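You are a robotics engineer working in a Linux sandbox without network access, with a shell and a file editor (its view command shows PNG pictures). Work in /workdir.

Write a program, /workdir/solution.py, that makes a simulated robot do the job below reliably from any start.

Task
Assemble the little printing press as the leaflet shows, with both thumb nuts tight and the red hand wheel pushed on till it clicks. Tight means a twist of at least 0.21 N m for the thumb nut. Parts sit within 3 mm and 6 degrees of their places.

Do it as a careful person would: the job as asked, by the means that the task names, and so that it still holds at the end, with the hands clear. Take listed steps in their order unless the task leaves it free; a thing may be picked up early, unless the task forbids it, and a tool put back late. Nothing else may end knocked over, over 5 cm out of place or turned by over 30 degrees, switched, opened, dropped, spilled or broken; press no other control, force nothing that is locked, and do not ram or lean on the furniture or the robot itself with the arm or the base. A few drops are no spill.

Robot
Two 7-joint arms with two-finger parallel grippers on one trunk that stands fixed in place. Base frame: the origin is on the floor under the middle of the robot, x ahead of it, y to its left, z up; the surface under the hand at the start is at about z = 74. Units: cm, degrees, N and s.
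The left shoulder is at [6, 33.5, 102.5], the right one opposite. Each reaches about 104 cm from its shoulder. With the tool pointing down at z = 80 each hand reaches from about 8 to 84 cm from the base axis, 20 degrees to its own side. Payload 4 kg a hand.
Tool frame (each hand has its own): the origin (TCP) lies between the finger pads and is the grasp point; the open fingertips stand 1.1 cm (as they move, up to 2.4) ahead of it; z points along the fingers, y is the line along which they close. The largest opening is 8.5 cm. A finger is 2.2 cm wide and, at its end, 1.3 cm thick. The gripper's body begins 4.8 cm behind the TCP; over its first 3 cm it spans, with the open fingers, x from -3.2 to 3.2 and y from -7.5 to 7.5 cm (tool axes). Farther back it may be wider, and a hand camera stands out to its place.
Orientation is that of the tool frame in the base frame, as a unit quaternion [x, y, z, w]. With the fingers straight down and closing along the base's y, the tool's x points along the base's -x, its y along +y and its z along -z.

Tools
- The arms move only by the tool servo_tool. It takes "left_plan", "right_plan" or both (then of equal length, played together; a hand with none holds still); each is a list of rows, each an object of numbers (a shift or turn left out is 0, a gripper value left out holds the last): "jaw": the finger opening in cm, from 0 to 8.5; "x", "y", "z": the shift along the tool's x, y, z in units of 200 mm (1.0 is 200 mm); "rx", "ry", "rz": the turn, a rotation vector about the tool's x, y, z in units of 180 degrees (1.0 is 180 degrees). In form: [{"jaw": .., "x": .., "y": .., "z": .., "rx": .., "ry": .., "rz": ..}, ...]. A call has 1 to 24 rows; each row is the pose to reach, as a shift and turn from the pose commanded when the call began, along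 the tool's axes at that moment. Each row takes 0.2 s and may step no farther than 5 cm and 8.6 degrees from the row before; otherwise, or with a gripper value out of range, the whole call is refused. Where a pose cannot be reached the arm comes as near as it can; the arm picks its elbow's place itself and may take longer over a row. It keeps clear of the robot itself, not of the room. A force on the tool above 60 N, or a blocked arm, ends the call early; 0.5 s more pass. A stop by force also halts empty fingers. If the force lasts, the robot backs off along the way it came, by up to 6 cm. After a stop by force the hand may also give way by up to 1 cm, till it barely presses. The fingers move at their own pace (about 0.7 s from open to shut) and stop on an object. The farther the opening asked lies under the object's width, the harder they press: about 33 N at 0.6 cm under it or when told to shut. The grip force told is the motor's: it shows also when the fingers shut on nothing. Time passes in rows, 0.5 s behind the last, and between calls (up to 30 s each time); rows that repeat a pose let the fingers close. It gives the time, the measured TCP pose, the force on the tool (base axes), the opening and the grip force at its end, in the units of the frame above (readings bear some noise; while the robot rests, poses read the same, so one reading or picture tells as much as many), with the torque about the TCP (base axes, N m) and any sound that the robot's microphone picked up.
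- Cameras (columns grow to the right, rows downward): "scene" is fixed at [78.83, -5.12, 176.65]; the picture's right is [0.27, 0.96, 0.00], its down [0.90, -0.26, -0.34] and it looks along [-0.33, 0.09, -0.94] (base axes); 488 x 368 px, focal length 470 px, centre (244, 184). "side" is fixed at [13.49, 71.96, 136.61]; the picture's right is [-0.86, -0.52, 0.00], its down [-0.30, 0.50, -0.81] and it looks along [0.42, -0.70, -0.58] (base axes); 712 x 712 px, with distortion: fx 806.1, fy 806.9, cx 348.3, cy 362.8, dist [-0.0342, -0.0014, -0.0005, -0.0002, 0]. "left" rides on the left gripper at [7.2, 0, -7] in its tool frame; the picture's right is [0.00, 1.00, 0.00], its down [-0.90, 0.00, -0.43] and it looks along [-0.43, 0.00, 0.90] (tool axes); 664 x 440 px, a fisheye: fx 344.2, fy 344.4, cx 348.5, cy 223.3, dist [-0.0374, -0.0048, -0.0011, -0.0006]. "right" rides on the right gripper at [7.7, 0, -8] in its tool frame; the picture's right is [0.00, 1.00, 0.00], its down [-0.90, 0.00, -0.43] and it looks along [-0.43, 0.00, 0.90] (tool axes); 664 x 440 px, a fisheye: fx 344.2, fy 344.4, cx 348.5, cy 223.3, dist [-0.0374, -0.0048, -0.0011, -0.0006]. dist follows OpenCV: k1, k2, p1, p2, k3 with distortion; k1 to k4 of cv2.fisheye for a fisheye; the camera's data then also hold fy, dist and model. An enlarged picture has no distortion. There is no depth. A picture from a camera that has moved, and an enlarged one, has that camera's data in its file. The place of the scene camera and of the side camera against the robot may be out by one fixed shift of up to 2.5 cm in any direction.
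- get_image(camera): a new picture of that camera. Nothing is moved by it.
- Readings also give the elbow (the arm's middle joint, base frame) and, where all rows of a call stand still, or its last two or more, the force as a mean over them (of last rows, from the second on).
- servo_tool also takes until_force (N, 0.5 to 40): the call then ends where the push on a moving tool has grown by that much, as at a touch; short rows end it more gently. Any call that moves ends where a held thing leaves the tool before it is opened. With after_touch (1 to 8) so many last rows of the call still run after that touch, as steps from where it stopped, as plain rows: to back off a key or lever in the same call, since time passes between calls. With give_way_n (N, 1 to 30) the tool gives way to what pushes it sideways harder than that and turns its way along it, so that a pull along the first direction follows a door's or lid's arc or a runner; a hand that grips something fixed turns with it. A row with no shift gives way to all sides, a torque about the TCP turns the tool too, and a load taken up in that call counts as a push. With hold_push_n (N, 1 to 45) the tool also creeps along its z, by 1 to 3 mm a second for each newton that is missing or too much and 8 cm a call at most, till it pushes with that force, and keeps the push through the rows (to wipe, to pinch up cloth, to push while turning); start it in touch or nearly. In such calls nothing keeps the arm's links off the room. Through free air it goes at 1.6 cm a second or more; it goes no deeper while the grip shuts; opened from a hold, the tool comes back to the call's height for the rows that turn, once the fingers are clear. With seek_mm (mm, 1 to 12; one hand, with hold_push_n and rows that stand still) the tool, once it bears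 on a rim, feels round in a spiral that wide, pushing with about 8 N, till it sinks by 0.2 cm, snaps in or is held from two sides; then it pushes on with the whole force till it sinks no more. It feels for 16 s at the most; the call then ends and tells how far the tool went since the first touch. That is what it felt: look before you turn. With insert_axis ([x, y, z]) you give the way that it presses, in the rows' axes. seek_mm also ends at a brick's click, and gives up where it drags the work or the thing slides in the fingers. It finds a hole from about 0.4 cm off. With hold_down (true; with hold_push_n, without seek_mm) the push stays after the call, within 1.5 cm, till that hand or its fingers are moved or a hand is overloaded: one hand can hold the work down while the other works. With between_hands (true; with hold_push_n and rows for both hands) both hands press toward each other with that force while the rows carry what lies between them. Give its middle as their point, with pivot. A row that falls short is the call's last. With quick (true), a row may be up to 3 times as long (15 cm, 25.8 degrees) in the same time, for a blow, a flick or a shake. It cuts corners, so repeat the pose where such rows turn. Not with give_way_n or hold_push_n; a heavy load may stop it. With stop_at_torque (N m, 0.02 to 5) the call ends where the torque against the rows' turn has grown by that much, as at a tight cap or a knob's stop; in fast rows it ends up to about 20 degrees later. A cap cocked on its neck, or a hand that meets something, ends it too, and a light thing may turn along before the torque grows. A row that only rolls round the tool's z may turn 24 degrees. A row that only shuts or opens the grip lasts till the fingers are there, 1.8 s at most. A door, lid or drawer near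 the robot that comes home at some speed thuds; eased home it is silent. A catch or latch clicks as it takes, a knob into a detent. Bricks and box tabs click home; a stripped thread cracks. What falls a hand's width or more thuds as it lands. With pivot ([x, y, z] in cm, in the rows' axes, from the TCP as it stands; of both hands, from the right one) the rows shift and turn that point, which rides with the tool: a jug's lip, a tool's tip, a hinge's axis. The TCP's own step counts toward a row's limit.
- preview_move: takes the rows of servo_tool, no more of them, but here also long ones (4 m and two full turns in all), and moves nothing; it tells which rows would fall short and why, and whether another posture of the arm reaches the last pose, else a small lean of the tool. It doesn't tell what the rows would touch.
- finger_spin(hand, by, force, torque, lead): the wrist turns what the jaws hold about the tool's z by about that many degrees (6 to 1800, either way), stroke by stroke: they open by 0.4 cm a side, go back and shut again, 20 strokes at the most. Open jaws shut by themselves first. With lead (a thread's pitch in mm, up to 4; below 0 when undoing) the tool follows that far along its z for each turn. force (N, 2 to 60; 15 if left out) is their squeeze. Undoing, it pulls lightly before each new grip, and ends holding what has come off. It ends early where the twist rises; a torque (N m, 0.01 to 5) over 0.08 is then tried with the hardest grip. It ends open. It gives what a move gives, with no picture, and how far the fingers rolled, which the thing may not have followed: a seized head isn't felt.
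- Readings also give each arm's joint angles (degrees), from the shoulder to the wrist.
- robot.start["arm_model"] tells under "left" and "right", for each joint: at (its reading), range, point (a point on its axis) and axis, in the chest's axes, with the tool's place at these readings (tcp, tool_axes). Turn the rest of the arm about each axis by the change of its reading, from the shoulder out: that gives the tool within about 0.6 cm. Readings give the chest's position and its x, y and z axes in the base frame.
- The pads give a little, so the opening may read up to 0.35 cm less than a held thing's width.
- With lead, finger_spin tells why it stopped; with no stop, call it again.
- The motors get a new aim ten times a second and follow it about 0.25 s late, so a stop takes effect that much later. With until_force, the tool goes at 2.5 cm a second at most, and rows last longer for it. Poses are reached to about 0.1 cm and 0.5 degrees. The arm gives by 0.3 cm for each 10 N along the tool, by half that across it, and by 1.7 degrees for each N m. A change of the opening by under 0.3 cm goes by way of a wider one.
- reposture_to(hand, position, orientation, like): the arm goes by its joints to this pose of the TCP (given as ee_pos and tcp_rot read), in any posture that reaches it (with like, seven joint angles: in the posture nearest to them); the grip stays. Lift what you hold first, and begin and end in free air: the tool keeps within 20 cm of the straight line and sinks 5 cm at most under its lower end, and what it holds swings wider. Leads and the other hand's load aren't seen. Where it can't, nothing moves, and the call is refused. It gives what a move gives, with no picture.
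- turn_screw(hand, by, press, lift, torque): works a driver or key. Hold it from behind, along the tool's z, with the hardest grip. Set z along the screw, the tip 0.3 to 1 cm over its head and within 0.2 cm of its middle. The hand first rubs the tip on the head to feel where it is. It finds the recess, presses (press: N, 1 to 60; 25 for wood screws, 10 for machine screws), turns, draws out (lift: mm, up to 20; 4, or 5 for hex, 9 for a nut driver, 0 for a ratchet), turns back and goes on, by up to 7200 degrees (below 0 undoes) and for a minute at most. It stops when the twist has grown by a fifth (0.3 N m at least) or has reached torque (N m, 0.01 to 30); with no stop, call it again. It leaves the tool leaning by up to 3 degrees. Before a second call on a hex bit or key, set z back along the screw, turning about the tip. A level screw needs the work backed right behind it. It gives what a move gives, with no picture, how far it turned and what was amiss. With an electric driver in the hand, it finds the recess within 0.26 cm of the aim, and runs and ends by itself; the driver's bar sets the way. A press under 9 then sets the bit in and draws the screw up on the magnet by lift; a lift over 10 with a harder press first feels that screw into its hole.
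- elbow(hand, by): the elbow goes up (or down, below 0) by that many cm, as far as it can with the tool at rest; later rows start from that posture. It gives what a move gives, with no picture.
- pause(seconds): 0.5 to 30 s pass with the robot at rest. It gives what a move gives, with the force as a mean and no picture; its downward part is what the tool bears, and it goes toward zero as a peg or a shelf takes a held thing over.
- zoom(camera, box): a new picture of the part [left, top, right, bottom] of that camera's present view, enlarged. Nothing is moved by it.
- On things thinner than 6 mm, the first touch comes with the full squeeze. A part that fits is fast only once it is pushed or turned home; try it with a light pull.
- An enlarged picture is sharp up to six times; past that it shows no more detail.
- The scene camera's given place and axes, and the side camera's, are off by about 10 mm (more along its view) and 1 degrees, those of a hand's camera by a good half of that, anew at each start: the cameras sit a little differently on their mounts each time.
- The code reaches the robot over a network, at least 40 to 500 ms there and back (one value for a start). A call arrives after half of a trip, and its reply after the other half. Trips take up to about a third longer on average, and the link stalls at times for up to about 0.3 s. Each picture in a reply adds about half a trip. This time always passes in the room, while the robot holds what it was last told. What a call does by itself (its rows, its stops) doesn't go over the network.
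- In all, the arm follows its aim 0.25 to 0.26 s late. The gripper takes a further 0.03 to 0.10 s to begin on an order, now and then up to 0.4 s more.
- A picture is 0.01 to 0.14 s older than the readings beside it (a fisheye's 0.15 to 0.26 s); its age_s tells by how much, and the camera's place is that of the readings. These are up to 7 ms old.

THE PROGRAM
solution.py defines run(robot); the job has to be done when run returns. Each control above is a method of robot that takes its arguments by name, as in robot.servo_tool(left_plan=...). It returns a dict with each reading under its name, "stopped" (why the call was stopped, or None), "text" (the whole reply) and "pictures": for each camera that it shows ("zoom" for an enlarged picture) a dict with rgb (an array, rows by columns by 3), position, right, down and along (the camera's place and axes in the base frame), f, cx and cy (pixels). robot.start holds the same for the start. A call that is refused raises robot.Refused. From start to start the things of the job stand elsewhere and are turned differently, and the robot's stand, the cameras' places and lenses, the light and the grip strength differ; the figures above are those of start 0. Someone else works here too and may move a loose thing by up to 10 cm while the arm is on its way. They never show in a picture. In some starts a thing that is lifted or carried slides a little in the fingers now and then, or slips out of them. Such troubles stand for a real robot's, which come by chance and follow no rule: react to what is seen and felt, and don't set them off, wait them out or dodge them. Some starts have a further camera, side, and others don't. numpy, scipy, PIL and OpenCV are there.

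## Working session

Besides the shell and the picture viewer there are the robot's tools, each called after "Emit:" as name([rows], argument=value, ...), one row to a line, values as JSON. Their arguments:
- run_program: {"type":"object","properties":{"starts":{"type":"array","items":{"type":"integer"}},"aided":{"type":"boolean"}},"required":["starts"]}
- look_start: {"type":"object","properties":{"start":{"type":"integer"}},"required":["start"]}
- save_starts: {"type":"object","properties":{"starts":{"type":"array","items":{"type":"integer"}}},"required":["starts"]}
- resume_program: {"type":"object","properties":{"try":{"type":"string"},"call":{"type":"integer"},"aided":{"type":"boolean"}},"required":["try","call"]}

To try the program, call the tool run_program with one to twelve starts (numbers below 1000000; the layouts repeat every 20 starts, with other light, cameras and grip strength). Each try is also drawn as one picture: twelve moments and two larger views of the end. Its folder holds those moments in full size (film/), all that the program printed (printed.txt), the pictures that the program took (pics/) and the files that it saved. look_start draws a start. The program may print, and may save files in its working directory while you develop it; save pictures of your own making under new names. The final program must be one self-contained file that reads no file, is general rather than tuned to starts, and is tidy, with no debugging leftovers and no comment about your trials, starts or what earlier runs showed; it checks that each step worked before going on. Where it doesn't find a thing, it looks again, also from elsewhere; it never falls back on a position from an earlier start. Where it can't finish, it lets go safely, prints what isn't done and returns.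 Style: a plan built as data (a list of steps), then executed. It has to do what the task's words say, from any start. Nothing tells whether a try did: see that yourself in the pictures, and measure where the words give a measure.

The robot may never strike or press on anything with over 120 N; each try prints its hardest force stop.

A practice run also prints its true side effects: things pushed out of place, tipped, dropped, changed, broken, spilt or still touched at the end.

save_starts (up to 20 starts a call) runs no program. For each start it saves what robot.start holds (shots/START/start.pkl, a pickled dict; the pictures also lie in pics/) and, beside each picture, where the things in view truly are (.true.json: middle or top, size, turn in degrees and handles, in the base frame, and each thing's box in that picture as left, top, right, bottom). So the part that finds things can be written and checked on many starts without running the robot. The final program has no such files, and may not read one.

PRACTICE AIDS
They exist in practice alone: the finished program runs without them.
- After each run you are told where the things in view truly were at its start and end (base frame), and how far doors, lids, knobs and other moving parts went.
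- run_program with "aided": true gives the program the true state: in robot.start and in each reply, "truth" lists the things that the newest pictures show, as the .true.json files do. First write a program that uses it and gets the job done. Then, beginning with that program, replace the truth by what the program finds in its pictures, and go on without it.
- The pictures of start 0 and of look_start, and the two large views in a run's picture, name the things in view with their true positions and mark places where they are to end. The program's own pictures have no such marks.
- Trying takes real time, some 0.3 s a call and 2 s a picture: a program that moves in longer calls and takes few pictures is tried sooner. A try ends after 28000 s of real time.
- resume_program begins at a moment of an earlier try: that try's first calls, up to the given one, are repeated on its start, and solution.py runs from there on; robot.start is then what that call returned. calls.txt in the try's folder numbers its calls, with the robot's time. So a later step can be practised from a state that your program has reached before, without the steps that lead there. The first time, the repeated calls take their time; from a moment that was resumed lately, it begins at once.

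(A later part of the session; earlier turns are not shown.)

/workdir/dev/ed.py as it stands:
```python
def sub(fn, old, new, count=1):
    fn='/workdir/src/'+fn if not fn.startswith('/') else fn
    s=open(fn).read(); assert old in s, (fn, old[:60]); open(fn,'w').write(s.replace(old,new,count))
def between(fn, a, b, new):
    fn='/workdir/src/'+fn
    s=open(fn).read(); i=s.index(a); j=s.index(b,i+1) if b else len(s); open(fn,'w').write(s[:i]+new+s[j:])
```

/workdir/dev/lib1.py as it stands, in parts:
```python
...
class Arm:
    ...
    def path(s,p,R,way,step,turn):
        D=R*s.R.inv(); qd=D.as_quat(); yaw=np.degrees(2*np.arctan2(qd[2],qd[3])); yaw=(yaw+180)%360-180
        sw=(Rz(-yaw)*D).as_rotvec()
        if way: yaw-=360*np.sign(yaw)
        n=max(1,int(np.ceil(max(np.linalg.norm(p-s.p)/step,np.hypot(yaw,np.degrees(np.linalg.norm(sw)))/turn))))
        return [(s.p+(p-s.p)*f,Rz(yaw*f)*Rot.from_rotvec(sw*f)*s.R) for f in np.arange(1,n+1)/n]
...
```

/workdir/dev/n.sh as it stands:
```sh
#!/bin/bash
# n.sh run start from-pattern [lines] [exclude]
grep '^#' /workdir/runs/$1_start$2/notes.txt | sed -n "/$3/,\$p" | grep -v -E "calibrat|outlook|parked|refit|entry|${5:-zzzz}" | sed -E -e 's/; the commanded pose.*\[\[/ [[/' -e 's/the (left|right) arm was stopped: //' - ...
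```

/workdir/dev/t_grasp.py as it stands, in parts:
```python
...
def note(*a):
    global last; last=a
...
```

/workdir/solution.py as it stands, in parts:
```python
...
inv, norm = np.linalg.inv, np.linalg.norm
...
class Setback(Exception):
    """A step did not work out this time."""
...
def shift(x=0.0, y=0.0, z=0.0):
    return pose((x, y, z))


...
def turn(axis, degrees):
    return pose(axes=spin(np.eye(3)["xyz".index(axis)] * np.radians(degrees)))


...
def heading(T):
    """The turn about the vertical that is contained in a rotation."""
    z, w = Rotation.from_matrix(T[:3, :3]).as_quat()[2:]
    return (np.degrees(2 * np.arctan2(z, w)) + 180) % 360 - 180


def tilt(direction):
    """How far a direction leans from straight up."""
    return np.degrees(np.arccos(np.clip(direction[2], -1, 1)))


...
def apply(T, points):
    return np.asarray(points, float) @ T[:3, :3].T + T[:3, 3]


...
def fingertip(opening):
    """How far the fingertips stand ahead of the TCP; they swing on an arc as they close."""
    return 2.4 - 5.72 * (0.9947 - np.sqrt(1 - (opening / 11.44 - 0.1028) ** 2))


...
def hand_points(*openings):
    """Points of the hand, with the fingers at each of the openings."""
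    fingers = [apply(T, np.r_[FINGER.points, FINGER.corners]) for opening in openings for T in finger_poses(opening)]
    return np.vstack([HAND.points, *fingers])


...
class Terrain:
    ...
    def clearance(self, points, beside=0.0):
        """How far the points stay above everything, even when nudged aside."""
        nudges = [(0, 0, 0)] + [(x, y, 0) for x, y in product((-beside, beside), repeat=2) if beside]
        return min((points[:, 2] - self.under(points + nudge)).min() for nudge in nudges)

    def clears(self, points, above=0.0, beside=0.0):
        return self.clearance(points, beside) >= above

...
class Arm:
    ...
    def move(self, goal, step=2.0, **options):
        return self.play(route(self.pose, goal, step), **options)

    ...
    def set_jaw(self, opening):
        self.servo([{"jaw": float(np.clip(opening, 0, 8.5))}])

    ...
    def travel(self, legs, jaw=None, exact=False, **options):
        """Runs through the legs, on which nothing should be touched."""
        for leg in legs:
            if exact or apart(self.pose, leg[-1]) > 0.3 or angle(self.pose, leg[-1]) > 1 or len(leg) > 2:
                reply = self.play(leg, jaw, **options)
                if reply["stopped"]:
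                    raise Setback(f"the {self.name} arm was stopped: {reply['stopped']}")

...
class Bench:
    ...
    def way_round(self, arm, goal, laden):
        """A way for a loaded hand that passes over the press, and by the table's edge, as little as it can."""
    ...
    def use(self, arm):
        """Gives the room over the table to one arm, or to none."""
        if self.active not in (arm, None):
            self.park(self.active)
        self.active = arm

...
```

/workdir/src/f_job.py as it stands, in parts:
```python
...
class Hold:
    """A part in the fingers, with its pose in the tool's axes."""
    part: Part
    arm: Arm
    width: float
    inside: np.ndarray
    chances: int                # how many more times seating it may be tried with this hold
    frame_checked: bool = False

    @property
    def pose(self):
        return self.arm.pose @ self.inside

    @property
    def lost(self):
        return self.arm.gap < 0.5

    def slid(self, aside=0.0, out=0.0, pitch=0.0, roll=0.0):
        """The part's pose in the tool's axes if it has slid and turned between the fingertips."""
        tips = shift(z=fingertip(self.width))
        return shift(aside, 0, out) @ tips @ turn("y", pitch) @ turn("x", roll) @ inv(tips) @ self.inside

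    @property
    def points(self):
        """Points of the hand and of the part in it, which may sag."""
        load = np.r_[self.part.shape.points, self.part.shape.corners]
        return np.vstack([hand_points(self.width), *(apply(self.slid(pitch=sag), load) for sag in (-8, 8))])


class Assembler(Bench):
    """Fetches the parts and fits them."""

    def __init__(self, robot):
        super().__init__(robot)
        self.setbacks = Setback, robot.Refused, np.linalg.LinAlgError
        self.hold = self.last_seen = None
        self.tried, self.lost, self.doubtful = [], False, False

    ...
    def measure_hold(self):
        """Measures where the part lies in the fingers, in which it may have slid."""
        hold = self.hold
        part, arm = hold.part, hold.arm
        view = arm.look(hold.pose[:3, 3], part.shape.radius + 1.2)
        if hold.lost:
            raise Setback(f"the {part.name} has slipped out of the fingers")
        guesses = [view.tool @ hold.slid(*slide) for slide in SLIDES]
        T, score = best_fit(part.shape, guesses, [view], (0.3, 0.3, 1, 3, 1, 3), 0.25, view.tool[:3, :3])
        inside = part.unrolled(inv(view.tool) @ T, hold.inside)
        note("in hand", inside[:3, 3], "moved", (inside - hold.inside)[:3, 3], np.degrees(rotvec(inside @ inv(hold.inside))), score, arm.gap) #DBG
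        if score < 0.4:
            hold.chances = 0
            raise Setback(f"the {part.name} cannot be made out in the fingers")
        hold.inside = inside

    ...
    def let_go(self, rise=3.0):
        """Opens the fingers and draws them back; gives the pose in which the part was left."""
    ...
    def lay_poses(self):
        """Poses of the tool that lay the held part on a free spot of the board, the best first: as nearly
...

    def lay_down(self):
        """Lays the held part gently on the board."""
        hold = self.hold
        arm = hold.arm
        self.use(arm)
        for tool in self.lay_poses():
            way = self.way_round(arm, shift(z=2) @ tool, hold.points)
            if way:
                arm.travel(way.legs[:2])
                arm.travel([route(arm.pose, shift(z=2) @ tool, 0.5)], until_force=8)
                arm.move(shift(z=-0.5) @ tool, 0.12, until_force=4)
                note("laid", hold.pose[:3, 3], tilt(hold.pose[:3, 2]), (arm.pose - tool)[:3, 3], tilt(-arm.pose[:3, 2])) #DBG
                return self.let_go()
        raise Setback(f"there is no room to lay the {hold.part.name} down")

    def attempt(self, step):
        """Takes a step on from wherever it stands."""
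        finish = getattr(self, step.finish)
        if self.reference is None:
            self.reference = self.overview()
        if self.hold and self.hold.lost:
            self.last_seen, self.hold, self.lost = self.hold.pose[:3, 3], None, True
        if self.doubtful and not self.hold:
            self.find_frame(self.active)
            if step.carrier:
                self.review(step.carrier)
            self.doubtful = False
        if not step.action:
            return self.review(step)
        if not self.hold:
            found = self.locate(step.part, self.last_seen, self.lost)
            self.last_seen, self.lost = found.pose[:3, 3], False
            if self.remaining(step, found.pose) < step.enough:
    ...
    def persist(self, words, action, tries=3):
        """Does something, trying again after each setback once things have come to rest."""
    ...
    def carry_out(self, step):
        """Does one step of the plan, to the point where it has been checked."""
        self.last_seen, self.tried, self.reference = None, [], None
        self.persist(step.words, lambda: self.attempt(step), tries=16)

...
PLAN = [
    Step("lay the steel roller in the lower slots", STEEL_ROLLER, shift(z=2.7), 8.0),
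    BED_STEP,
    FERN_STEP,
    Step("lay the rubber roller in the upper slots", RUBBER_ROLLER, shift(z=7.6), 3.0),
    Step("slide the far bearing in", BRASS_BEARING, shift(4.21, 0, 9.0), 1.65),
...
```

```bash
cd /workdir && python3 - <<'E'
import sys; sys.path.insert(0,'dev')
from ed import *
sub('f_job.py','''    frame_checked: bool = False

''','''    frame_checked: bool = False
    trusted: bool = True        # whether the part is known to lie about as measured

''')
between('f_job.py','''    def slid(self, aside''','''class Assembler''','''    def distrust(self):
        """Gives the hold up for seating, as the part may have turned any way between the fingers."""
        self.width, self.chances, self.trusted = self.arm.gap, 0, False

    def slid(self, aside=0.0, out=0.0, pitch=0.0, roll=0.0):
        """The part's pose in the tool's axes if it has slid and turned between the fingertips."""
        tips = shift(z=fingertip(self.width))
        return shift(aside, 0, out) @ tips @ turn("y", pitch) @ turn("x", roll) @ inv(tips) @ self.inside

    @property
    def points(self):
        """Points of the hand and of the part in it, however that may sag or have turned."""
        load = np.r_[self.part.shape.points, self.part.shape.corners]
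        turns = product((-8, 8), [0]) if self.trusted else product((-20, 20), (-70, 0, 70))
        return np.vstack([hand_points(self.width), *(apply(self.slid(0, 0, *angles), load) for angles in turns)])


''')
sub('f_job.py','''            hold.chances = 0
            raise Setback(f"the {part.name} cannot be made out''','''            hold.distrust()
            raise Setback(f"the {part.name} cannot be made out''')
between('f_job.py','''    def lay_down(self):''','''    def attempt(self''','''    def lay_down(self):
        """Lowers the held part till it touches the board or, with no free spot in reach, what is below it."""
        hold = self.hold
        arm = hold.arm
        self.use(arm)
        for tool in self.lay_poses():
            way = self.way_round(arm, shift(z=2) @ tool, hold.points)
            if way:
                arm.travel(way.legs[:2])
                break
        else:
            tool = shift(z=-self.terrain.clearance(apply(hold.pose, hold.part.shape.corners))) @ arm.pose
            note("NO SPOT") #DBG
        if not arm.move(shift(z=2) @ tool, 0.5, until_force=8)["stopped"]:
            arm.move(shift(z=-0.5) @ tool, 0.12, until_force=4)
        note("laid", hold.pose[:3, 3], tilt(hold.pose[:3, 2]), (arm.pose - tool)[:3, 3], tilt(-arm.pose[:3, 2]), hold.trusted) #DBG
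        self.let_go()

''')
sub('f_job.py','''            self.last_seen, self.hold, self.lost = self.hold.pose[:3, 3], None, True
''','''            self.last_seen, self.hold, self.lost = self.hold.pose[:3, 3], None, True
        elif self.hold and self.hold.arm.gap < self.hold.width - 0.6:
            self.hold.distrust()
''')
sub('f_job.py','tries=16','tries=24')
E
cat > dev/x_lean.py <<'E'

# ---- development: drop a long flat part so that it leans on a cradle, several times over
def run(robot):
    rng = np.random.default_rng(int(robot.start['pictures']['scene']['rgb'].sum()))
    a = Assembler(robot)
    a.persist('find', a.prepare)
    plate = rng.random() < 0.6
    steps = [PLAN[3], PLAN[6]] if plate else PLAN[:2]
    left, bring = [3], Assembler.bring
    def dropping(self, step):
        if step is not steps[-1] or left[0] == 0: return bring(self, step)
        hold = self.hold; arm = hold.arm
        for _ in range(200):
            cradle = np.array([rng.choice([-6.2, 2.2, 2.2]), -17 if plate else 17, 0])
            T = self.board @ pose(cradle + (0, 0, 2.9 + rng.random())) @ turn('z', heading(hold.pose) + rng.uniform(-120, 120))
            short, long = rng.choice([-1, 1]) * rng.uniform(1.0, 2.6), rng.uniform(-3, 3)
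            T = T @ (shift(long, short) if plate else shift(short, long))
            tool = T @ inv(hold.inside)
            if not self.terrain.clears(apply(tool, np.r_[hand_points(8.5), hold.points]), 0.1, 0.3): continue
            if apply(inv(self.board), T[:3, 3])[0] < -7.5 or (plate and abs(apply(inv(self.board), apply(T, hold.part.shape.corners))[:, 1]).max() > 21): continue
            way = self.way(arm, tool, laden=hold.points)
            if way: break
        else:
            note('no drop spot'); left[0] = 0
            return bring(self, step)
        left[0] -= 1
        arm.travel(way.legs)
        arm.set_jaw(8.5); arm.move(shift(z=6) @ arm.pose); arm.set_jaw(0)
        LOG.get_image(camera='scene'); note('INJECTED', T[:3, 3])
        raise Setback('injected drop')
    Assembler.bring = dropping
    try:
        for step in steps: a.carry_out(step)
        print('done', steps[-1].words)
    except DeadEnd as e: print('DEAD END', e)
    a.persist('clear', a.stand_clear)
E
CLEAN=1 dev/build.sh && python3 dev/lint.py; CAP=2500 dev/build.sh dev/x_lean.py && python3 -c "import ast;ast.parse(open('solution.py').read())"
```

```text
no docstring: pose(4) camera_pose(3) sample(4) rod(3) shown(3) cost(5)
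1983 lines
```

Emit:
run_program(starts=[250,251,252,253,254,255,256,257,259,260,262,263])

```text
start 250: the program ran to its end; ended at 528 s after 332 calls; force stops 0; side effects: none; picture: runs/031_start250/film.png
truly, at the start (base frame, cm): steel roller middle [43.2, 22.0, 76.6], turned -90.0 degrees; rubber roller middle [42.0, -12.0, 76.8], turned -90.0 degrees; press bed middle [58.1, 26.4, 75.1], turned -57.0 degrees; fern printing block middle [46.0, 41.1, 75.3], turned -11.0 degrees; brass bearing middle [34.6, 16.1, 75.4], turned -44.0 degrees; brass bearing middle [58.5, -6.7, 75.4], turned -179.0 degrees; top plate middle [52.4, -21.3, 75.1], turned 102.0 degrees; thumb nut middle [52.4, 42.2, 75.4], turned 22.0 degrees; thumb nut middle [36.7, -30.1, 75.4], turned -39.0 degrees; red hand wheel middle [39.6, -19.9, 77.9], turned -90.0 degrees; hand press frame middle [45.2, 5.0, 80.8], turned -90.0 degrees; beige project board middle [49.2, 5.0, 75.4], turned -90.0 degrees; printing press leaflet middle [76.2, 5.0, 87.3], turned -90.0 degrees
truly, at the end (base frame, cm): steel roller middle [43.2, 22.0, 76.6], turned -90.0 degrees; rubber roller middle [44.0, 5.0, 82.2], turned -90.0 degrees; press bed middle [58.1, 26.4, 75.1], turned -57.0 degrees; fern printing block middle [46.0, 41.1, 75.3], turned -11.0 degrees; brass bearing middle [34.6, 16.1, 75.4], turned -44.0 degrees; brass bearing middle [58.5, -6.7, 75.4], turned -179.0 degrees; top plate middle [45.2, 5.0, 84.9], turned 91.0 degrees; thumb nut middle [52.4, 42.2, 75.4], turned 22.0 degrees; thumb nut middle [36.7, -30.1, 75.4], turned -39.0 degrees; red hand wheel middle [39.6, -19.9, 77.9], turned -90.0 degrees
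Trying again to set the top plate on the studs: injected drop.
Trying again to set the top plate on the studs: injected drop.
Trying again to set the top plate on the studs: the top plate cannot be made out in the fingers.
Trying again to set the top plate on the studs: the top plate was laid down to be taken anew.
Trying again to set the top plate on the studs: the top plate was laid down to be taken anew.
Trying again to set the top plate on the studs: injected drop.
done set the top plate on the studs
calls 331 real 776 cpu 75
peak MB 338

start 251: the program ran to its end; ended at 546 s after 302 calls; force stops 0; side effects: none; picture: runs/031_start251/film.png
truly, at the start (base frame, cm): steel roller middle [43.2, 22.0, 76.6], turned -90.0 degrees; rubber roller middle [42.0, -12.0, 76.8], turned -90.0 degrees; press bed middle [60.2, 29.0, 75.1], turned -90.0 degrees; fern printing block middle [49.1, 31.1, 75.3], turned 142.0 degrees; brass bearing middle [51.3, 39.3, 75.4], turned -3.0 degrees; brass bearing middle [52.7, -7.3, 75.4], turned -46.0 degrees; top plate middle [50.4, -21.6, 75.1], turned 147.0 degrees; thumb nut middle [56.8, 15.1, 75.4], turned -89.0 degrees; thumb nut middle [47.7, -34.9, 74.9], turned 99.0 degrees; red hand wheel middle [39.6, -20.0, 77.9], turned -90.0 degrees; hand press frame middle [45.2, 5.0, 80.8], turned -90.0 degrees; beige project board middle [49.2, 5.0, 75.4], turned -90.0 degrees; printing press leaflet middle [76.2, 5.0, 87.3], turned -90.0 degrees
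truly, at the end (base frame, cm): steel roller middle [43.2, 22.0, 76.6], turned -90.0 degrees; rubber roller middle [44.0, 5.0, 82.2], turned -90.0 degrees; press bed middle [60.2, 29.0, 75.1], turned -90.0 degrees; fern printing block middle [49.1, 31.1, 75.3], turned 142.0 degrees; brass bearing middle [51.3, 39.3, 75.4], turned -3.0 degrees; brass bearing middle [52.7, -7.2, 75.4], turned -46.0 degrees; top plate middle [45.2, 5.0, 84.9], turned 90.0 degrees; thumb nut middle [56.8, 15.1, 75.4], turned -89.0 degrees; thumb nut middle [47.7, -34.9, 74.9], turned 99.0 degrees; red hand wheel middle [39.6, -20.0, 77.9], turned -90.0 degrees
Trying again to set the top plate on the studs: injected drop.
Trying again to set the top plate on the studs: injected drop.
Trying again to set the top plate on the studs: injected drop.
done set the top plate on the studs
calls 301 real 791 cpu 82
peak MB 335

start 252: the program ran to its end; ended at 538 s after 281 calls; force stops 0; side effects: none; picture: runs/031_start252/film.png
truly, at the start (base frame, cm): steel roller middle [43.2, 22.0, 76.6], turned -90.0 degrees; rubber roller middle [42.0, -12.0, 76.8], turned -90.0 degrees; press bed middle [54.8, 31.4, 75.1], turned -90.0 degrees; fern printing block middle [33.7, 20.6, 75.3], turned 25.0 degrees; brass bearing middle [63.9, 24.0, 75.4], turned 135.0 degrees; brass bearing middle [50.9, -9.6, 75.4], turned -110.0 degrees; top plate middle [57.6, -24.1, 75.1], turned 155.0 degrees; thumb nut middle [58.0, 14.7, 75.4], turned 49.0 degrees; thumb nut middle [43.1, -34.8, 75.2], turned 150.0 degrees; red hand wheel middle [39.6, -20.0, 77.9], turned -90.0 degrees; hand press frame middle [45.2, 5.0, 80.8], turned -90.0 degrees; beige project board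 middle [49.2, 5.0, 75.4], turned -90.0 degrees; printing press leaflet middle [76.4, -0.1, 87.3], turned -91.0 degrees
truly, at the end (base frame, cm): steel roller middle [43.2, 22.0, 76.6], turned -90.0 degrees; rubber roller middle [44.0, 5.0, 82.2], turned -90.0 degrees; press bed middle [54.8, 31.4, 75.1], turned -90.0 degrees; fern printing block middle [33.7, 20.6, 75.3], turned 25.0 degrees; brass bearing middle [63.9, 24.0, 75.4], turned 135.0 degrees; brass bearing middle [50.9, -9.6, 75.4], turned -110.0 degrees; top plate middle [45.1, 5.1, 84.9], turned 90.0 degrees; thumb nut middle [58.0, 14.7, 75.4], turned 49.0 degrees; thumb nut middle [43.1, -34.8, 75.1], turned 151.0 degrees; red hand wheel middle [39.6, -20.0, 77.9], turned -90.0 degrees
Trying again to set the top plate on the studs: injected drop.
Trying again to set the top plate on the studs: injected drop.
Trying again to set the top plate on the studs: injected drop.
done set the top plate on the studs
calls 280 real 711 cpu 61
peak MB 337

start 253: the program ran to its end; ended at 461 s after 269 calls; force stops 0; side effects: none; picture: runs/031_start253/film.png
truly, at the start (base frame, cm): steel roller middle [38.2, 12.0, 76.6], turned -90.0 degrees; rubber roller middle [37.0, -22.0, 76.8], turned -90.0 degrees; press bed middle [46.2, 26.6, 75.1], turned -56.0 degrees; fern printing block middle [56.8, -0.7, 75.3], turned -6.0 degrees; brass bearing middle [56.6, 5.3, 75.4], turned 150.0 degrees; brass bearing middle [51.5, -34.1, 75.4], turned -20.0 degrees; top plate middle [55.3, -11.3, 75.1], turned -165.0 degrees; thumb nut middle [50.0, 5.7, 75.4], turned -10.0 degrees; thumb nut middle [54.5, -28.4, 75.4], turned -77.0 degrees; red hand wheel middle [34.6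, -29.9, 77.9], turned -90.0 degrees; hand press frame middle [40.2, -5.0, 80.8], turned -90.0 degrees; beige project board middle [44.2, -5.0, 75.4], turned -90.0 degrees; printing press leaflet middle [71.6, -3.2, 87.3], turned -90.0 degrees
truly, at the end (base frame, cm): steel roller middle [38.2, 12.0, 76.6], turned -90.0 degrees; rubber roller middle [39.0, -5.0, 82.2], turned -90.0 degrees; press bed middle [46.2, 26.6, 75.1], turned -56.0 degrees; fern printing block middle [56.8, -0.7, 75.3], turned -6.0 degrees; brass bearing middle [56.6, 5.3, 75.4], turned 150.0 degrees; brass bearing middle [51.5, -34.1, 75.4], turned -20.0 degrees; top plate middle [40.1, -4.9, 84.9], turned 90.0 degrees; thumb nut middle [50.0, 5.7, 75.4], turned -10.0 degrees; thumb nut middle [54.5, -28.4, 75.4], turned -77.0 degrees; red hand wheel middle [34.6, -29.9, 77.9], turned -90.0 degrees
Trying again to set the top plate on the studs: injected drop.
Trying again to set the top plate on the studs: injected drop.
Trying again to set the top plate on the studs: injected drop.
done set the top plate on the studs
calls 268 real 694 cpu 66
peak MB 334

start 254: the program ran to its end; ended at 645 s after 332 calls; force stops 0; side effects: none; picture: runs/031_start254/film.png
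truly, at the start (base frame, cm): steel roller middle [48.2, 17.0, 76.6], turned -90.0 degrees; rubber roller middle [47.0, -17.0, 76.8], turned -90.0 degrees; press bed middle [46.0, 39.0, 75.1], turned 59.0 degrees; fern printing block middle [57.1, 23.0, 75.3], turned -84.0 degrees; brass bearing middle [57.0, 34.7, 75.4], turned 36.0 degrees; brass bearing middle [56.4, -25.4, 75.4], turned -105.0 degrees; top plate middle [64.3, -12.3, 75.1], turned -152.0 degrees; thumb nut middle [59.5, 4.1, 75.4], turned -62.0 degrees; thumb nut middle [46.0, -40.0, 75.1], turned -16.0 degrees; red hand wheel middle [44.6, -24.9, 77.9], turned -90.0 degrees; hand press frame middle [50.2, 0.0, 80.8], turned -90.0 degrees; beige project board middle [54.2, 0.0, 75.4], turned -90.0 degrees
truly, at the end (base frame, cm): steel roller middle [50.6, 0.3, 77.3], turned -90.0 degrees; rubber roller middle [47.3, -16.8, 76.8], turned -91.0 degrees; press bed middle [50.6, 0.2, 79.3], turned -90.0 degrees; fern printing block middle [58.2, 23.4, 75.3], turned -80.0 degrees; brass bearing middle [57.7, 34.9, 75.4], turned 35.0 degrees; brass bearing middle [56.6, -25.2, 75.4], turned -105.0 degrees; top plate middle [64.6, -12.2, 75.1], turned -153.0 degrees; thumb nut middle [60.0, 4.2, 75.4], turned -62.0 degrees; thumb nut middle [46.0, -40.0, 75.1], turned -16.0 degrees; red hand wheel middle [44.8, -24.7, 77.9], turned -91.0 degrees
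Trying again to lay the bed on the steel roller: the left arm was stopped: stopped in row 12 (left hand): the held thing left the tool; the commanded pose is now the measured one.
Trying again to lay the bed on the steel roller: injected drop.
Trying again to lay the bed on the steel roller: injected drop.
Trying again to lay the bed on the steel roller: the press bed does not come away.
Trying again to lay the bed on the steel roller: the press bed was laid down to be taken anew.
done lay the bed on the steel roller
calls 331 real 890 cpu 81
peak MB 337

start 255: the program ran to its end; ended at 964 s after 577 calls; force stops 0; side effects: none; picture: runs/031_start255/film.png
truly, at the start (base frame, cm): steel roller middle [43.2, 17.0, 76.6], turned -90.0 degrees; rubber roller middle [42.0, -17.0, 76.8], turned -90.0 degrees; press bed middle [59.7, 27.7, 75.1], turned -17.0 degrees; fern printing block middle [53.2, 36.6, 75.3], turned 79.0 degrees; brass bearing middle [57.5, 9.4, 75.4], turned -28.0 degrees; brass bearing middle [47.7, -21.8, 75.4], turned -170.0 degrees; top plate middle [62.7, -28.3, 75.1], turned 14.0 degrees; thumb nut middle [41.1, 36.9, 75.4], turned 0.0 degrees; thumb nut middle [34.7, -6.4, 75.4], turned -71.0 degrees; red hand wheel middle [39.6, -24.9, 77.9], turned -90.0 degrees; hand press frame middle [45.2, 0.0, 80.8], turned -90.0 degrees; beige project board middle [49.2, 0.0, 75.4], turned -90.0 degrees; printing press leaflet middle [76.2, 0.0, 87.3], turned -90.0 degrees
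truly, at the end (base frame, cm): steel roller middle [45.2, 0.0, 77.3], turned -90.0 degrees; rubber roller middle [42.0, -17.0, 76.8], turned -90.0 degrees; press bed middle [49.9, 18.9, 76.5], turned 82.0 degrees; fern printing block middle [53.2, 36.6, 75.3], turned 79.0 degrees; brass bearing middle [57.5, 9.4, 75.4], turned -28.0 degrees; brass bearing middle [47.7, -21.8, 75.4], turned -170.0 degrees; top plate middle [62.7, -28.3, 75.1], turned 14.0 degrees; thumb nut middle [41.1, 36.9, 75.4], turned 0.0 degrees; thumb nut middle [34.7, -6.4, 75.4], turned -71.0 degrees; red hand wheel middle [39.6, -24.9, 77.9], turned -90.0 degrees
to lay the bed on the steel roller: injected drop.
Trying again to lay the bed on the steel roller: injected drop.
Trying again to lay the bed on the steel roller: the press bed cannot be made out in the fingers.
Trying again to lay the bed on the steel roller: the left arm was stopped: stopped in row 2 (left hand): the held thing left the tool; the commanded pose is now the measured one.
Trying again to lay the bed on the steel roller: the press bed was laid down to be taken anew.
Trying again to lay the bed on the steel roller: the press bed was laid down to be taken anew.
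Trying again to lay the bed on the steel roller: the press bed was laid down to be taken anew.
Trying again to lay the bed on the steel roller: the right arm was stopped: stopped in row 15 (right hand): the held thing left the tool; the commanded pose is now the measured one.
Trying again to lay the bed on the steel roller: the press bed cannot be grasped where it lies.
Trying again to lay the bed on the steel roller: the press bed cannot be grasped where it lies.
Trying again to lay the bed on the steel roller: the press bed cannot be grasped where it lies.
Trying again to lay the bed on the steel roller: the press bed cannot be grasped where it lies.
Trying again to lay the bed on the steel roller: the press bed cannot be grasped where it lies.
Trying again to lay the bed on the steel roller: the press bed cannot be grasped where it lies.
Trying again to lay the bed on the steel roller: the press bed cannot be grasped where it lies.
Trying again to lay the bed on the steel roller: the press bed cannot be grasped where it lies.
Trying again to lay the bed on the steel roller: the press bed cannot be grasped where it lies.
Trying again to lay the bed on the steel roller: the press bed cannot be grasped where it lies.
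Trying again to lay the bed on the steel roller: the press bed cannot be grasped where it lies.
Trying again to lay the bed on the steel roller: the press bed cannot be grasped where it lies.
Trying again to lay the bed on the steel roller: the press bed cannot be grasped where it lies.
Trying again to lay the bed on the steel roller: the press bed cannot be grasped where it lies.
Trying again to lay the bed on the steel roller: the press bed cannot be grasped where it lies.
Trying again to lay the bed on the steel roller: the press bed cannot be grasped where it lies.
DEAD END 24 tries to lay the bed on the steel roller have failed
calls 576 real 1439 cpu 290
peak MB 333

start 256: the program ran to its end; ended at 475 s after 284 calls; force stops 0; side effects: none; picture: runs/031_start256/film.png
truly, at the start (base frame, cm): steel roller middle [43.2, 32.0, 76.6], turned -90.0 degrees; rubber roller middle [42.0, -2.0, 76.8], turned -90.0 degrees; press bed middle [59.3, 10.8, 75.1], turned 80.0 degrees; fern printing block middle [53.7, 51.5, 75.3], turned -104.0 degrees; brass bearing middle [55.0, 23.2, 75.4], turned 94.0 degrees; brass bearing middle [43.2, -21.4, 75.4], turned -115.0 degrees; top plate middle [54.4, -12.9, 75.1], turned -70.0 degrees; thumb nut middle [32.2, 30.7, 75.1], turned -102.0 degrees; thumb nut middle [33.3, -14.1, 75.4], turned -61.0 degrees; red hand wheel middle [39.6, -10.0, 77.9], turned -90.0 degrees; hand press frame middle [45.2, 15.0, 80.8], turned -90.0 degrees; beige project board middle [49.2, 15.0, 75.4], turned -90.0 degrees; printing press leaflet middle [76.2, 15.0, 87.3], turned -90.0 degrees
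truly, at the end (base frame, cm): steel roller middle [43.2, 32.0, 76.6], turned -90.0 degrees; rubber roller middle [44.0, 15.0, 82.2], turned -90.0 degrees; press bed middle [59.3, 10.8, 75.1], turned 80.0 degrees; fern printing block middle [53.7, 51.5, 75.3], turned -104.0 degrees; brass bearing middle [55.0, 23.2, 75.4], turned 94.0 degrees; brass bearing middle [43.2, -21.4, 75.4], turned -115.0 degrees; top plate middle [45.1, 15.1, 84.9], turned 90.0 degrees; thumb nut middle [32.2, 30.7, 75.1], turned -102.0 degrees; thumb nut middle [33.3, -14.1, 75.4], turned -61.0 degrees; red hand wheel middle [39.6, -10.0, 77.9], turned -90.0 degrees; red t-shirt middle [46.2, -60.0, 74.2]
Trying again to set the top plate on the studs: injected drop.
Trying again to set the top plate on the studs: injected drop.
Trying again to set the top plate on the studs: injected drop.
done set the top plate on the studs
calls 283 real 710 cpu 66
peak MB 335

start 257: the program ran to its end; ended at 670 s after 461 calls; force stops 0; side effects: none; picture: runs/031_start257/film.png
truly, at the start (base frame, cm): steel roller middle [43.2, 12.0, 76.6], turned -90.0 degrees; rubber roller middle [42.0, -22.0, 76.8], turned -90.0 degrees; press bed middle [57.6, 28.2, 75.1], turned 75.0 degrees; fern printing block middle [42.6, 26.0, 75.3], turned -112.0 degrees; brass bearing middle [47.9, 40.9, 74.8], turned -144.0 degrees; brass bearing middle [33.9, -28.8, 75.4], turned -110.0 degrees; top plate middle [54.7, -41.4, 75.1], turned 66.0 degrees; thumb nut middle [34.7, 10.7, 75.4], turned 171.0 degrees; thumb nut middle [35.8, -14.5, 75.4], turned -165.0 degrees; red hand wheel middle [39.6, -30.0, 77.9], turned -90.0 degrees; hand press frame middle [45.2, -5.0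, 80.8], turned -90.0 degrees; beige project board middle [49.2, -5.0, 75.4], turned -90.0 degrees; printing press leaflet middle [76.2, -5.0, 87.3], turned -90.0 degrees
truly, at the end (base frame, cm): steel roller middle [43.2, 12.0, 76.6], turned -90.0 degrees; rubber roller middle [44.0, -5.0, 82.2], turned -90.0 degrees; press bed middle [57.6, 28.2, 75.1], turned 75.0 degrees; fern printing block middle [42.6, 26.0, 75.3], turned -113.0 degrees; brass bearing middle [47.9, 40.9, 74.8], turned -144.0 degrees; brass bearing middle [33.9, -28.8, 75.4], turned -110.0 degrees; top plate middle [45.1, -5.0, 84.9], turned -90.0 degrees; thumb nut middle [34.7, 10.7, 75.4], turned 171.0 degrees; thumb nut middle [35.8, -14.5, 75.4], turned -165.0 degrees; red hand wheel middle [39.6, -30.0, 77.9], turned -90.0 degrees
Trying again to set the top plate on the studs: the right arm was stopped: stopped in row 7 (right hand): the held thing left the tool; the commanded pose is now the measured one.
Trying again to set the top plate on the studs: injected drop.
Trying again to set the top plate on the studs: the top plate was laid down to be taken anew.
Trying again to set the top plate on the studs: the top plate was laid down to be taken anew.
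Trying again to set the top plate on the studs: injected drop.
Trying again to set the top plate on the studs: the top plate cannot be made out in the fingers.
Trying again to set the top plate on the studs: the top plate was laid down to be taken anew.
Trying again to set the top plate on the studs: the top plate was laid down to be taken anew.
Trying again to set the top plate on the studs: the right arm was stopped: stopped in row 10 (right hand): the held thing left the tool; the commanded pose is now the measured one.
done set the top plate on the studs
calls 460 real 972 cpu 108
peak MB 337

start 259: the program ran to its end; ended at 468 s after 327 calls; force stops 0; side effects: none; picture: runs/031_start259/film.png
truly, at the start (base frame, cm): steel roller middle [33.2, 12.0, 76.6], turned -90.0 degrees; rubber roller middle [32.0, -22.0, 76.8], turned -90.0 degrees; press bed middle [49.9, 14.9, 75.1], turned 98.0 degrees; fern printing block middle [28.0, 27.3, 75.3], turned 147.0 degrees; brass bearing middle [27.3, 20.7, 75.4], turned -112.0 degrees; brass bearing middle [53.5, -12.1, 75.4], turned -166.0 degrees; top plate middle [47.6, -22.2, 75.1], turned 102.0 degrees; thumb nut middle [38.5, 33.8, 75.4], turned 17.0 degrees; thumb nut middle [36.7, -40.4, 75.4], turned 165.0 degrees; red hand wheel middle [29.6, -30.0, 77.9], turned -90.0 degrees; printing press leaflet middle [66.2, -5.0, 87.3], turned -90.0 degrees; hand press frame middle [35.2, -5.0, 80.8], turned -90.0 degrees; beige project board middle [39.2, -5.0, 75.4], turned -90.0 degrees
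truly, at the end (base frame, cm): steel roller middle [35.1, -5.0, 77.3], turned -90.0 degrees; rubber roller middle [32.0, -22.0, 76.8], turned -90.0 degrees; press bed middle [35.1, -5.0, 79.3], turned -90.0 degrees; fern printing block middle [28.0, 27.3, 75.3], turned 147.0 degrees; brass bearing middle [27.3, 20.7, 75.4], turned -112.0 degrees; brass bearing middle [53.5, -12.1, 75.4], turned -166.0 degrees; top plate middle [47.6, -22.2, 75.1], turned 102.0 degrees; thumb nut middle [38.5, 33.8, 75.4], turned 17.0 degrees; thumb nut middle [36.7, -40.4, 75.4], turned 165.0 degrees; red hand wheel middle [29.6, -30.0, 77.9], turned -90.0 degrees
Trying again to lay the bed on the steel roller: injected drop.
Trying again to lay the bed on the steel roller: injected drop.
Trying again to lay the bed on the steel roller: injected drop.
done lay the bed on the steel roller
calls 326 real 778 cpu 87
peak MB 333

start 260: the program ran to its end; ended at 478 s after 316 calls; force stops 0; side effects: none; picture: runs/031_start260/film.png
truly, at the start (base frame, cm): steel roller middle [48.2, 17.0, 76.6], turned -90.0 degrees; rubber roller middle [47.0, -17.0, 76.8], turned -90.0 degrees; press bed middle [57.0, 37.6, 75.1], turned 83.0 degrees; fern printing block middle [40.9, 5.7, 75.3], turned 87.0 degrees; brass bearing middle [62.7, -2.6, 75.4], turned -170.0 degrees; brass bearing middle [66.6, -5.7, 75.4], turned 23.0 degrees; top plate middle [63.7, -26.9, 75.1], turned 0.0 degrees; thumb nut middle [71.4, 29.0, 74.9], turned -129.0 degrees; thumb nut middle [45.0, -39.8, 74.9], turned -16.0 degrees; red hand wheel middle [44.6, -24.9, 77.9], turned -90.0 degrees; hand press frame middle [50.2, 0.0, 80.8], turned -90.0 degrees; beige project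 board middle [54.2, 0.0, 75.4], turned -90.0 degrees; printing press leaflet middle [81.2, 0.0, 87.3], turned -90.0 degrees
truly, at the end (base frame, cm): steel roller middle [48.2, 17.0, 76.6], turned -90.0 degrees; rubber roller middle [49.0, 0.1, 82.2], turned -90.0 degrees; press bed middle [57.0, 37.6, 75.1], turned 83.0 degrees; fern printing block middle [40.9, 5.7, 75.3], turned 87.0 degrees; brass bearing middle [62.7, -2.6, 75.4], turned -170.0 degrees; brass bearing middle [66.6, -5.7, 75.4], turned 23.0 degrees; top plate middle [50.2, 0.0, 84.9], turned -90.0 degrees; thumb nut middle [71.4, 29.0, 74.9], turned -129.0 degrees; thumb nut middle [45.0, -39.8, 74.9], turned -16.0 degrees; red hand wheel middle [44.6, -24.9, 77.9], turned -90.0 degrees
Trying again to set the top plate on the studs: injected drop.
Trying again to set the top plate on the studs: injected drop.
Trying again to set the top plate on the studs: the top plate cannot be made out in the fingers.
Trying again to set the top plate on the studs: the right arm was stopped: stopped in row 2 (right hand): the held thing left the tool; the commanded pose is now the measured one.
Trying again to set the top plate on the studs: the fingers did not close on the top plate.
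Trying again to set the top plate on the studs: injected drop.
done set the top plate on the studs
calls 315 real 776 cpu 80
peak MB 337

start 262: the program ran to its end; ended at 530 s after 352 calls; force stops 0; side effects: none; picture: runs/031_start262/film.png
truly, at the start (base frame, cm): steel roller middle [38.2, 17.0, 76.6], turned -90.0 degrees; rubber roller middle [37.0, -17.0, 76.8], turned -90.0 degrees; press bed middle [58.0, 33.1, 75.1], turned -52.0 degrees; fern printing block middle [50.4, 6.7, 75.3], turned -57.0 degrees; brass bearing middle [58.8, 0.6, 75.4], turned -62.0 degrees; brass bearing middle [30.2, -26.0, 75.4], turned 31.0 degrees; top plate middle [53.8, -28.9, 75.1], turned 102.0 degrees; thumb nut middle [36.5, 34.4, 75.4], turned 16.0 degrees; thumb nut middle [43.6, -36.3, 75.4], turned -158.0 degrees; red hand wheel middle [34.6, -24.9, 77.9], turned -90.0 degrees; hand press frame middle [40.2, 0.0, 80.8], turned -90.0 degrees; beige project board middle [44.2, 0.0, 75.4], turned -90.0 degrees; printing press leaflet middle [71.5, -1.2, 87.3], turned -90.0 degrees
truly, at the end (base frame, cm): steel roller middle [38.2, 17.0, 76.6], turned -90.0 degrees; rubber roller middle [39.0, 0.0, 82.2], turned -90.0 degrees; press bed middle [58.0, 33.1, 75.1], turned -52.0 degrees; fern printing block middle [50.4, 6.7, 75.3], turned -57.0 degrees; brass bearing middle [58.8, 0.6, 75.4], turned -62.0 degrees; brass bearing middle [30.2, -26.0, 75.4], turned 31.0 degrees; top plate middle [40.1, 0.1, 84.9], turned -90.0 degrees; thumb nut middle [36.5, 34.4, 75.4], turned 16.0 degrees; thumb nut middle [43.6, -36.3, 75.4], turned -158.0 degrees; red hand wheel middle [34.6, -24.9, 77.9], turned -90.0 degrees
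Trying again to set the top plate on the studs: injected drop.
Trying again to set the top plate on the studs: injected drop.
Trying again to set the top plate on the studs: the top plate cannot be grasped where it lies.
Trying again to set the top plate on the studs: injected drop.
Trying again to set the top plate on the studs: the top plate cannot be made out in the fingers.
Trying again to set the top plate on the studs: the top plate was laid down to be taken anew.
Trying again to set the top plate on the studs: the top plate was laid down to be taken anew.
done set the top plate on the studs
calls 351 real 816 cpu 79
peak MB 336

start 263: the program ran to its end; ended at 597 s after 393 calls; force stops 0; side effects: none; picture: runs/031_start263/film.png
truly, at the start (base frame, cm): steel roller middle [43.2, 22.0, 76.6], turned -90.0 degrees; rubber roller middle [42.0, -12.0, 76.8], turned -90.0 degrees; press bed middle [60.2, 29.0, 75.1], turned -90.0 degrees; fern printing block middle [53.0, 31.9, 75.3], turned 150.0 degrees; brass bearing middle [57.4, 8.2, 75.4], turned -163.0 degrees; brass bearing middle [56.1, 3.2, 75.4], turned -117.0 degrees; top plate middle [49.2, -26.2, 75.1], turned 145.0 degrees; thumb nut middle [56.2, 42.3, 75.4], turned -171.0 degrees; thumb nut middle [52.9, -15.0, 75.4], turned -8.0 degrees; red hand wheel middle [39.6, -20.0, 77.9], turned -90.0 degrees; hand press frame middle [45.2, 5.0, 80.8], turned -90.0 degrees; beige project board middle [49.2, 5.0, 75.4], turned -90.0 degrees; printing press leaflet middle [76.2, 5.0, 87.3], turned -90.0 degrees
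truly, at the end (base frame, cm): steel roller middle [43.2, 22.0, 76.6], turned -90.0 degrees; rubber roller middle [44.0, 5.0, 82.2], turned -90.0 degrees; press bed middle [60.2, 29.0, 75.1], turned -90.0 degrees; fern printing block middle [53.0, 31.9, 75.3], turned 150.0 degrees; brass bearing middle [57.4, 8.2, 75.4], turned -163.0 degrees; brass bearing middle [56.1, 3.2, 75.4], turned -117.0 degrees; top plate middle [45.2, 5.1, 84.9], turned 90.0 degrees; thumb nut middle [56.2, 42.3, 75.4], turned -171.0 degrees; thumb nut middle [52.9, -15.0, 75.4], turned -8.0 degrees; red hand wheel middle [39.6, -20.0, 77.9], turned -90.0 degrees
Trying again to set the top plate on the studs: injected drop.
Trying again to set the top plate on the studs: injected drop.
Trying again to set the top plate on the studs: the top plate cannot be made out in the fingers.
Trying again to set the top plate on the studs: the top plate was laid down to be taken anew.
Trying again to set the top plate on the studs: the top plate was laid down to be taken anew.
Trying again to set the top plate on the studs: injected drop.
Trying again to set the top plate on the studs: the fingers did not close on the top plate.
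Trying again to set the top plate on the studs: the top plate has slipped out of the fingers.
done set the top plate on the studs
calls 392 real 889 cpu 80
peak MB 337
```

```bash
cd /workdir && dev/n.sh 031 255 'INJECTED' 70 'grasps|change|again' | cut -c1-150; ls runs/031_start255/pics | tail -4; dev/n.sh 031 254 'INJECTED' 30 'grasps|change|again' | cut -c1-150
```

```text
#139 234s INJECTED [47.05 19.07 78.15]
#139 234s SETBACK injected drop [[42.4 15.69 86.21]]
#148 241s frame found 1.5 [-0.01 0.03 0] 0.06 0.82
#160 258s examined press bed [53.34 23.99 75.45] [50.05 21.81 76.3] 126.02 8.4 0.37 left
#168 271s examined press bed [46.44 18.59 75.95] [46.72 19.5 77.04] 126.91 18.07 0.93 left
#168 271s grasp left [51.26 23.45 78.14] 36.91 18.07 5.6 7 True 3.51
#175 286s shut [-0.1 -0.04 -0.02] 5.61 [-0.4 0.6 -0.4]
#178 289s in hand [5.93 -0.01 1.93] moved [0.03 0.02 -0.02] [0.19 -0.02 0.15] 0.9 5.61
#185 296s INJECTED [45.59 13.91 78.51]
#185 296s SETBACK injected drop [[51.24 16.12 86.46]]
#194 304s frame found 1.5 [-0.02 -0.04 -0] 0.12 0.8
#206 321s examined press bed [46.44 14.09 75.45] [46.47 13.16 76.75] 105.68 23.2 0.87 left
#206 321s grasp left [45.55 12.92 78.4] 15 30 6 7.4 False 59.1
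#218 348s shut [-0.72 0.14 -1.01] 3.51 [-4.6 7.5 23.8]
#221 351s in hand [0.8 0.01 2.9] moved [0.05 0.01 0] [0.03 -0.26 0.81] 0.18 1.09
#221 351s SETBACK the press bed cannot be made out in the fingers [[45.54 12.86 81.48]]
#224 358s SETBACK stopped in row 2 (left hand): the held thing left the tool [[46.77 14.85 89.32]]
#237 376s examined press bed [46.14 14.09 75.45] [46.21 13.29 75.78] 92.4 13.91 0.66 left
#237 376s grasp left [44.61 13.29 77.5] -180 15 6.46 7.86 False 62.41
#244 397s shut [0.1 -0.01 -0.08] 5.54 [-0.5 -0.7 2.7]
#247 400s in hand [0.98 -0.13 2.21] moved [-0.01 -0.13 0.04] [2.56 0.55 1.14] 0.63 5.54
#251 414s laid [57.31 29.63 77.33] 16.1 [0.19 -0.36 1.3] 15.88 True
#253 417s SETBACK the press bed was laid down to be taken anew [[54.75 29.77 80.59]]
#263 425s examined press bed [57.31 29.63 77.33] [57.44 29.18 77.44] -90.27 90 0.92 left
#263 425s grasp left [57.96 29.18 79.4] 0 15 1.18 2.58 False 70.75
#271 441s shut [-0.02 -0.01 -0.01] 1.13 [0.3 -0.7 0.4]
#274 444s in hand [0.04 0.01 2.05] moved [0.02 0.01 0.01] [0.09 -2.05 -0.26] 0.82 1.13
#278 456s laid [53.02 29.98 77.4] 29.76 [-0.05 -0.01 -0.36] 60.4 True
#280 458s SETBACK the press bed was laid down to be taken anew [[53.73 25.59 80.03]]
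#290 468s examined press bed [53.02 29.98 77.4] [53.34 28.31 75.18] -85.59 180 0.7 left
#290 468s grasp right [52.44 28.42 76.98] 173.12 60 5.6 7 False 94
#300 496s shut [0.08 0.04 -0.04] 5.6 [-1.2 -0.6 2.5]
#303 498s in hand [-1.23 0.02 1.71] moved [-0.06 0.02 -0.02] [0.1 -0.4 0.52] 0.92 5.6
#307 514s laid [53.25 -32.04 82.53] 59.65 [0.05 -0.03 -0.03] 60.09 True
#309 517s SETBACK the press bed was laid down to be taken anew [[52.62 -36.71 83.87]]
#319 526s examined press bed [53.25 -32.04 82.53] [53.05 -33.65 75.21] 171.98 0 0.55 right
#328 539s examined press bed [53.05 -33.65 75.21] [52.71 -35.54 75.4] 172.04 0 0.48 right
#336 551s examined press bed [52.71 -35.54 75.4] [52.53 -37.61 75.22] 171.99 0 0.72 right
#336 551s grasp right [53.34 -31.87 77.15] 81.99 0 5.6 7 True 4
#343 563s shut [-0 -0.01 -0.11] 5.6 [-0.5 0.6 3.1]
#346 566s in hand [5.8 0.06 2.12] moved [-0 0.07 0.07] [-0.15 -0.13 0.3] 0.92 5.6
#348 571s SETBACK stopped in row 15 (right hand): the held thing left the tool [[46.52 24.25 88.05]]
#358 580s frame found 1.5 [-0.02 -0.05 0] -0.6 0.79
#370 602s examined press bed [54.54 23.69 75.45] [51.54 25.77 76.21] -7.99 0 0.32 left
#379 616s examined press bed [41.34 -1.51 85.29] [38.36 1.51 81.29] 0.04 66.11 0.33 left
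#387 636s examined press bed [23.34 57.89 74.85] [20.85 60.93 76.96] 176.81 37.12 0.12 left
#398 661s examined press bed [53.94 -16.21 75.95] [54.87 -14.97 76.25] 91.07 180 0.04 right
#408 684s examined press bed [49.74 19.79 75.95] [49.83 18.96 76.48] 172.05 31.21 0.88 left
#408 684s SETBACK the press bed cannot be grasped where it lies [[48.35 14.53 92.4]]
#417 701s examined press bed [49.83 18.96 76.48] [49.86 18.94 76.56] 172.05 31.26 0.87 left
#417 701s SETBACK the press bed cannot be grasped where it lies [[36.42 19.34 91.77]]
#425 719s examined press bed [49.86 18.94 76.56] [49.85 18.94 76.57] 172.05 31.28 0.86 left
#425 719s SETBACK the press bed cannot be grasped where it lies [[48.31 13.53 93.03]]
#433 736s examined press bed [49.85 18.94 76.57] [49.67 18.94 75.47] 172.02 9.13 0.55 left
#441 748s examined press bed [49.67 18.94 75.47] [49.84 18.94 76.56] 172.11 31.6 0.71 left
#441 748s SETBACK the press bed cannot be grasped where it lies [[44.27 32.78 88.27]]
#450 763s examined press bed [49.84 18.94 76.56] [49.84 18.94 76.45] 172.04 30.79 0.81 left
#450 763s SETBACK the press bed cannot be grasped where it lies [[48.33 13.52 93.2]]
#459 778s examined press bed [49.84 18.94 76.45] [49.71 19.13 75.45] 172.01 9.33 0.55 left
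#467 789s examined press bed [49.71 19.13 75.45] [49.8 18.95 76.6] 172.1 31.63 0.73 left
#467 789s SETBACK the press bed cannot be grasped where it lies [[44.61 32.69 88.44]]
#476 803s examined press bed [49.8 18.95 76.6] [49.85 18.97 76.48] 172.07 31.1 0.86 left
#476 803s SETBACK the press bed cannot be grasped where it lies [[48.33 13.6 93.29]]
#484 817s examined press bed [49.85 18.97 76.48] [49.85 18.95 76.52] 172.07 31.2 0.86 left
#484 817s SETBACK the press bed cannot be grasped where it lies [[36.43 19.36 91.65]]
#492 832s examined press bed [49.85 18.95 76.52] [49.72 19.17 75.43] 172.04 9.32 0.55 left
#500 845s examined press bed [49.72 19.17 75.43] [49.85 18.94 76.56] 172 26.51 0.71 left
#500 845s SETBACK the press bed cannot be grasped where it lies [[50.64 28.91 90.92]]
#509 857s examined press bed [49.85 18.94 76.56] [49.69 18.98 76.03] 172.01 19.96 0.67 left
#509 857s SETBACK the press bed cannot be grasped where it lies [[36.38 19.32 91.63]]
621_left.json
621_left.png
625_scene.json
625_scene.png
#174 347s INJECTED [45.61 17.39 78.29]
#174 347s SETBACK injected drop [[43.8 11.67 86.12]]
#185 360s frame found 1.5 [0 0 -0] 0.05 0.8
#198 386s examined press bed [46.14 17.65 75.46] [46.17 16.99 76.83] -18.78 24.83 0.81 left
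#198 386s grasp left [48.77 22.32 78.3] -108.78 24.83 5.6 7 True 4.57
#205 408s shut [0.03 0.07 0] 5.58 [-0.4 0 -0.4]
#208 412s in hand [-5.81 -0.03 1.92] moved [0.01 -0 -0.04] [0.58 -0.76 0.15] 0.86 5.58
#215 422s INJECTED [52.36 19.96 78.3]
#215 422s SETBACK injected drop [[50.34 25.3 86.12]]
#225 435s frame found 1.5 [-0.02 -0 0] -0.03 0.81
#237 462s examined press bed [53.64 20.65 75.46] [53.27 20.41 76.65] 25.28 34.04 0.79 left
#237 462s grasp left [54.04 19.08 78.11] -60 30 6.67 8.07 False 83.22
#245 491s shut [-0.06 -1.35 -0.26] 2.48 [-20 -10.8 6.8]
#248 496s SETBACK the press bed does not come away [[53.8 17.04 80.89]]
#259 509s examined press bed [52.63 19.92 76.75] [53.46 19.99 77.43] -150.79 90 0.77 left
#259 509s grasp left [53.2 20.45 79.39] -60 15 1.34 2.74 False 71.26
#270 528s shut [-0.02 -0.03 -0.07] 1.13 [0.6 -0.4 1.2]
#273 532s in hand [0.05 0.01 2.1] moved [0.02 0.01 -0.01] [0.08 0.06 -0.43] 0.85 1.13
#277 546s laid [46.12 31.98 77.48] 29.8 [-0.07 0.04 -0.17] 60.24 True
#279 550s SETBACK the press bed was laid down to be taken anew [[44.56 36.08 79.91]]
#289 562s examined press bed [46.12 31.98 77.48] [45.39 33.86 75.19] -53.46 0 0.83 left
#289 562s grasp left [40.73 30.41 77.12] -143.46 0 5.6 7 True 2.5
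#297 578s shut [-0.07 0.06 0.07] 5.63 [-0.5 -1 1.3]
#300 582s in hand [5.84 0.01 1.91] moved [-0.03 0 0.02] [-0.17 -0.2 -0.15] 0.91 5.63
#305 595s in hand [5.84 0.02 2.27] moved [-0.01 0.01 0.37] [0.41 -3.37 0.01] 0.84 5.63
#314 610s fed 4 0.07 [0.09 -0.12 0.07] [-0.1 -1.2 1.2] None
#318 615s centred [-0.03 -0.03 0] [0 0.2 -0.6]
#329 627s confirm press bed [-0.05 0.01 -0.02] 0.31 0.8
```

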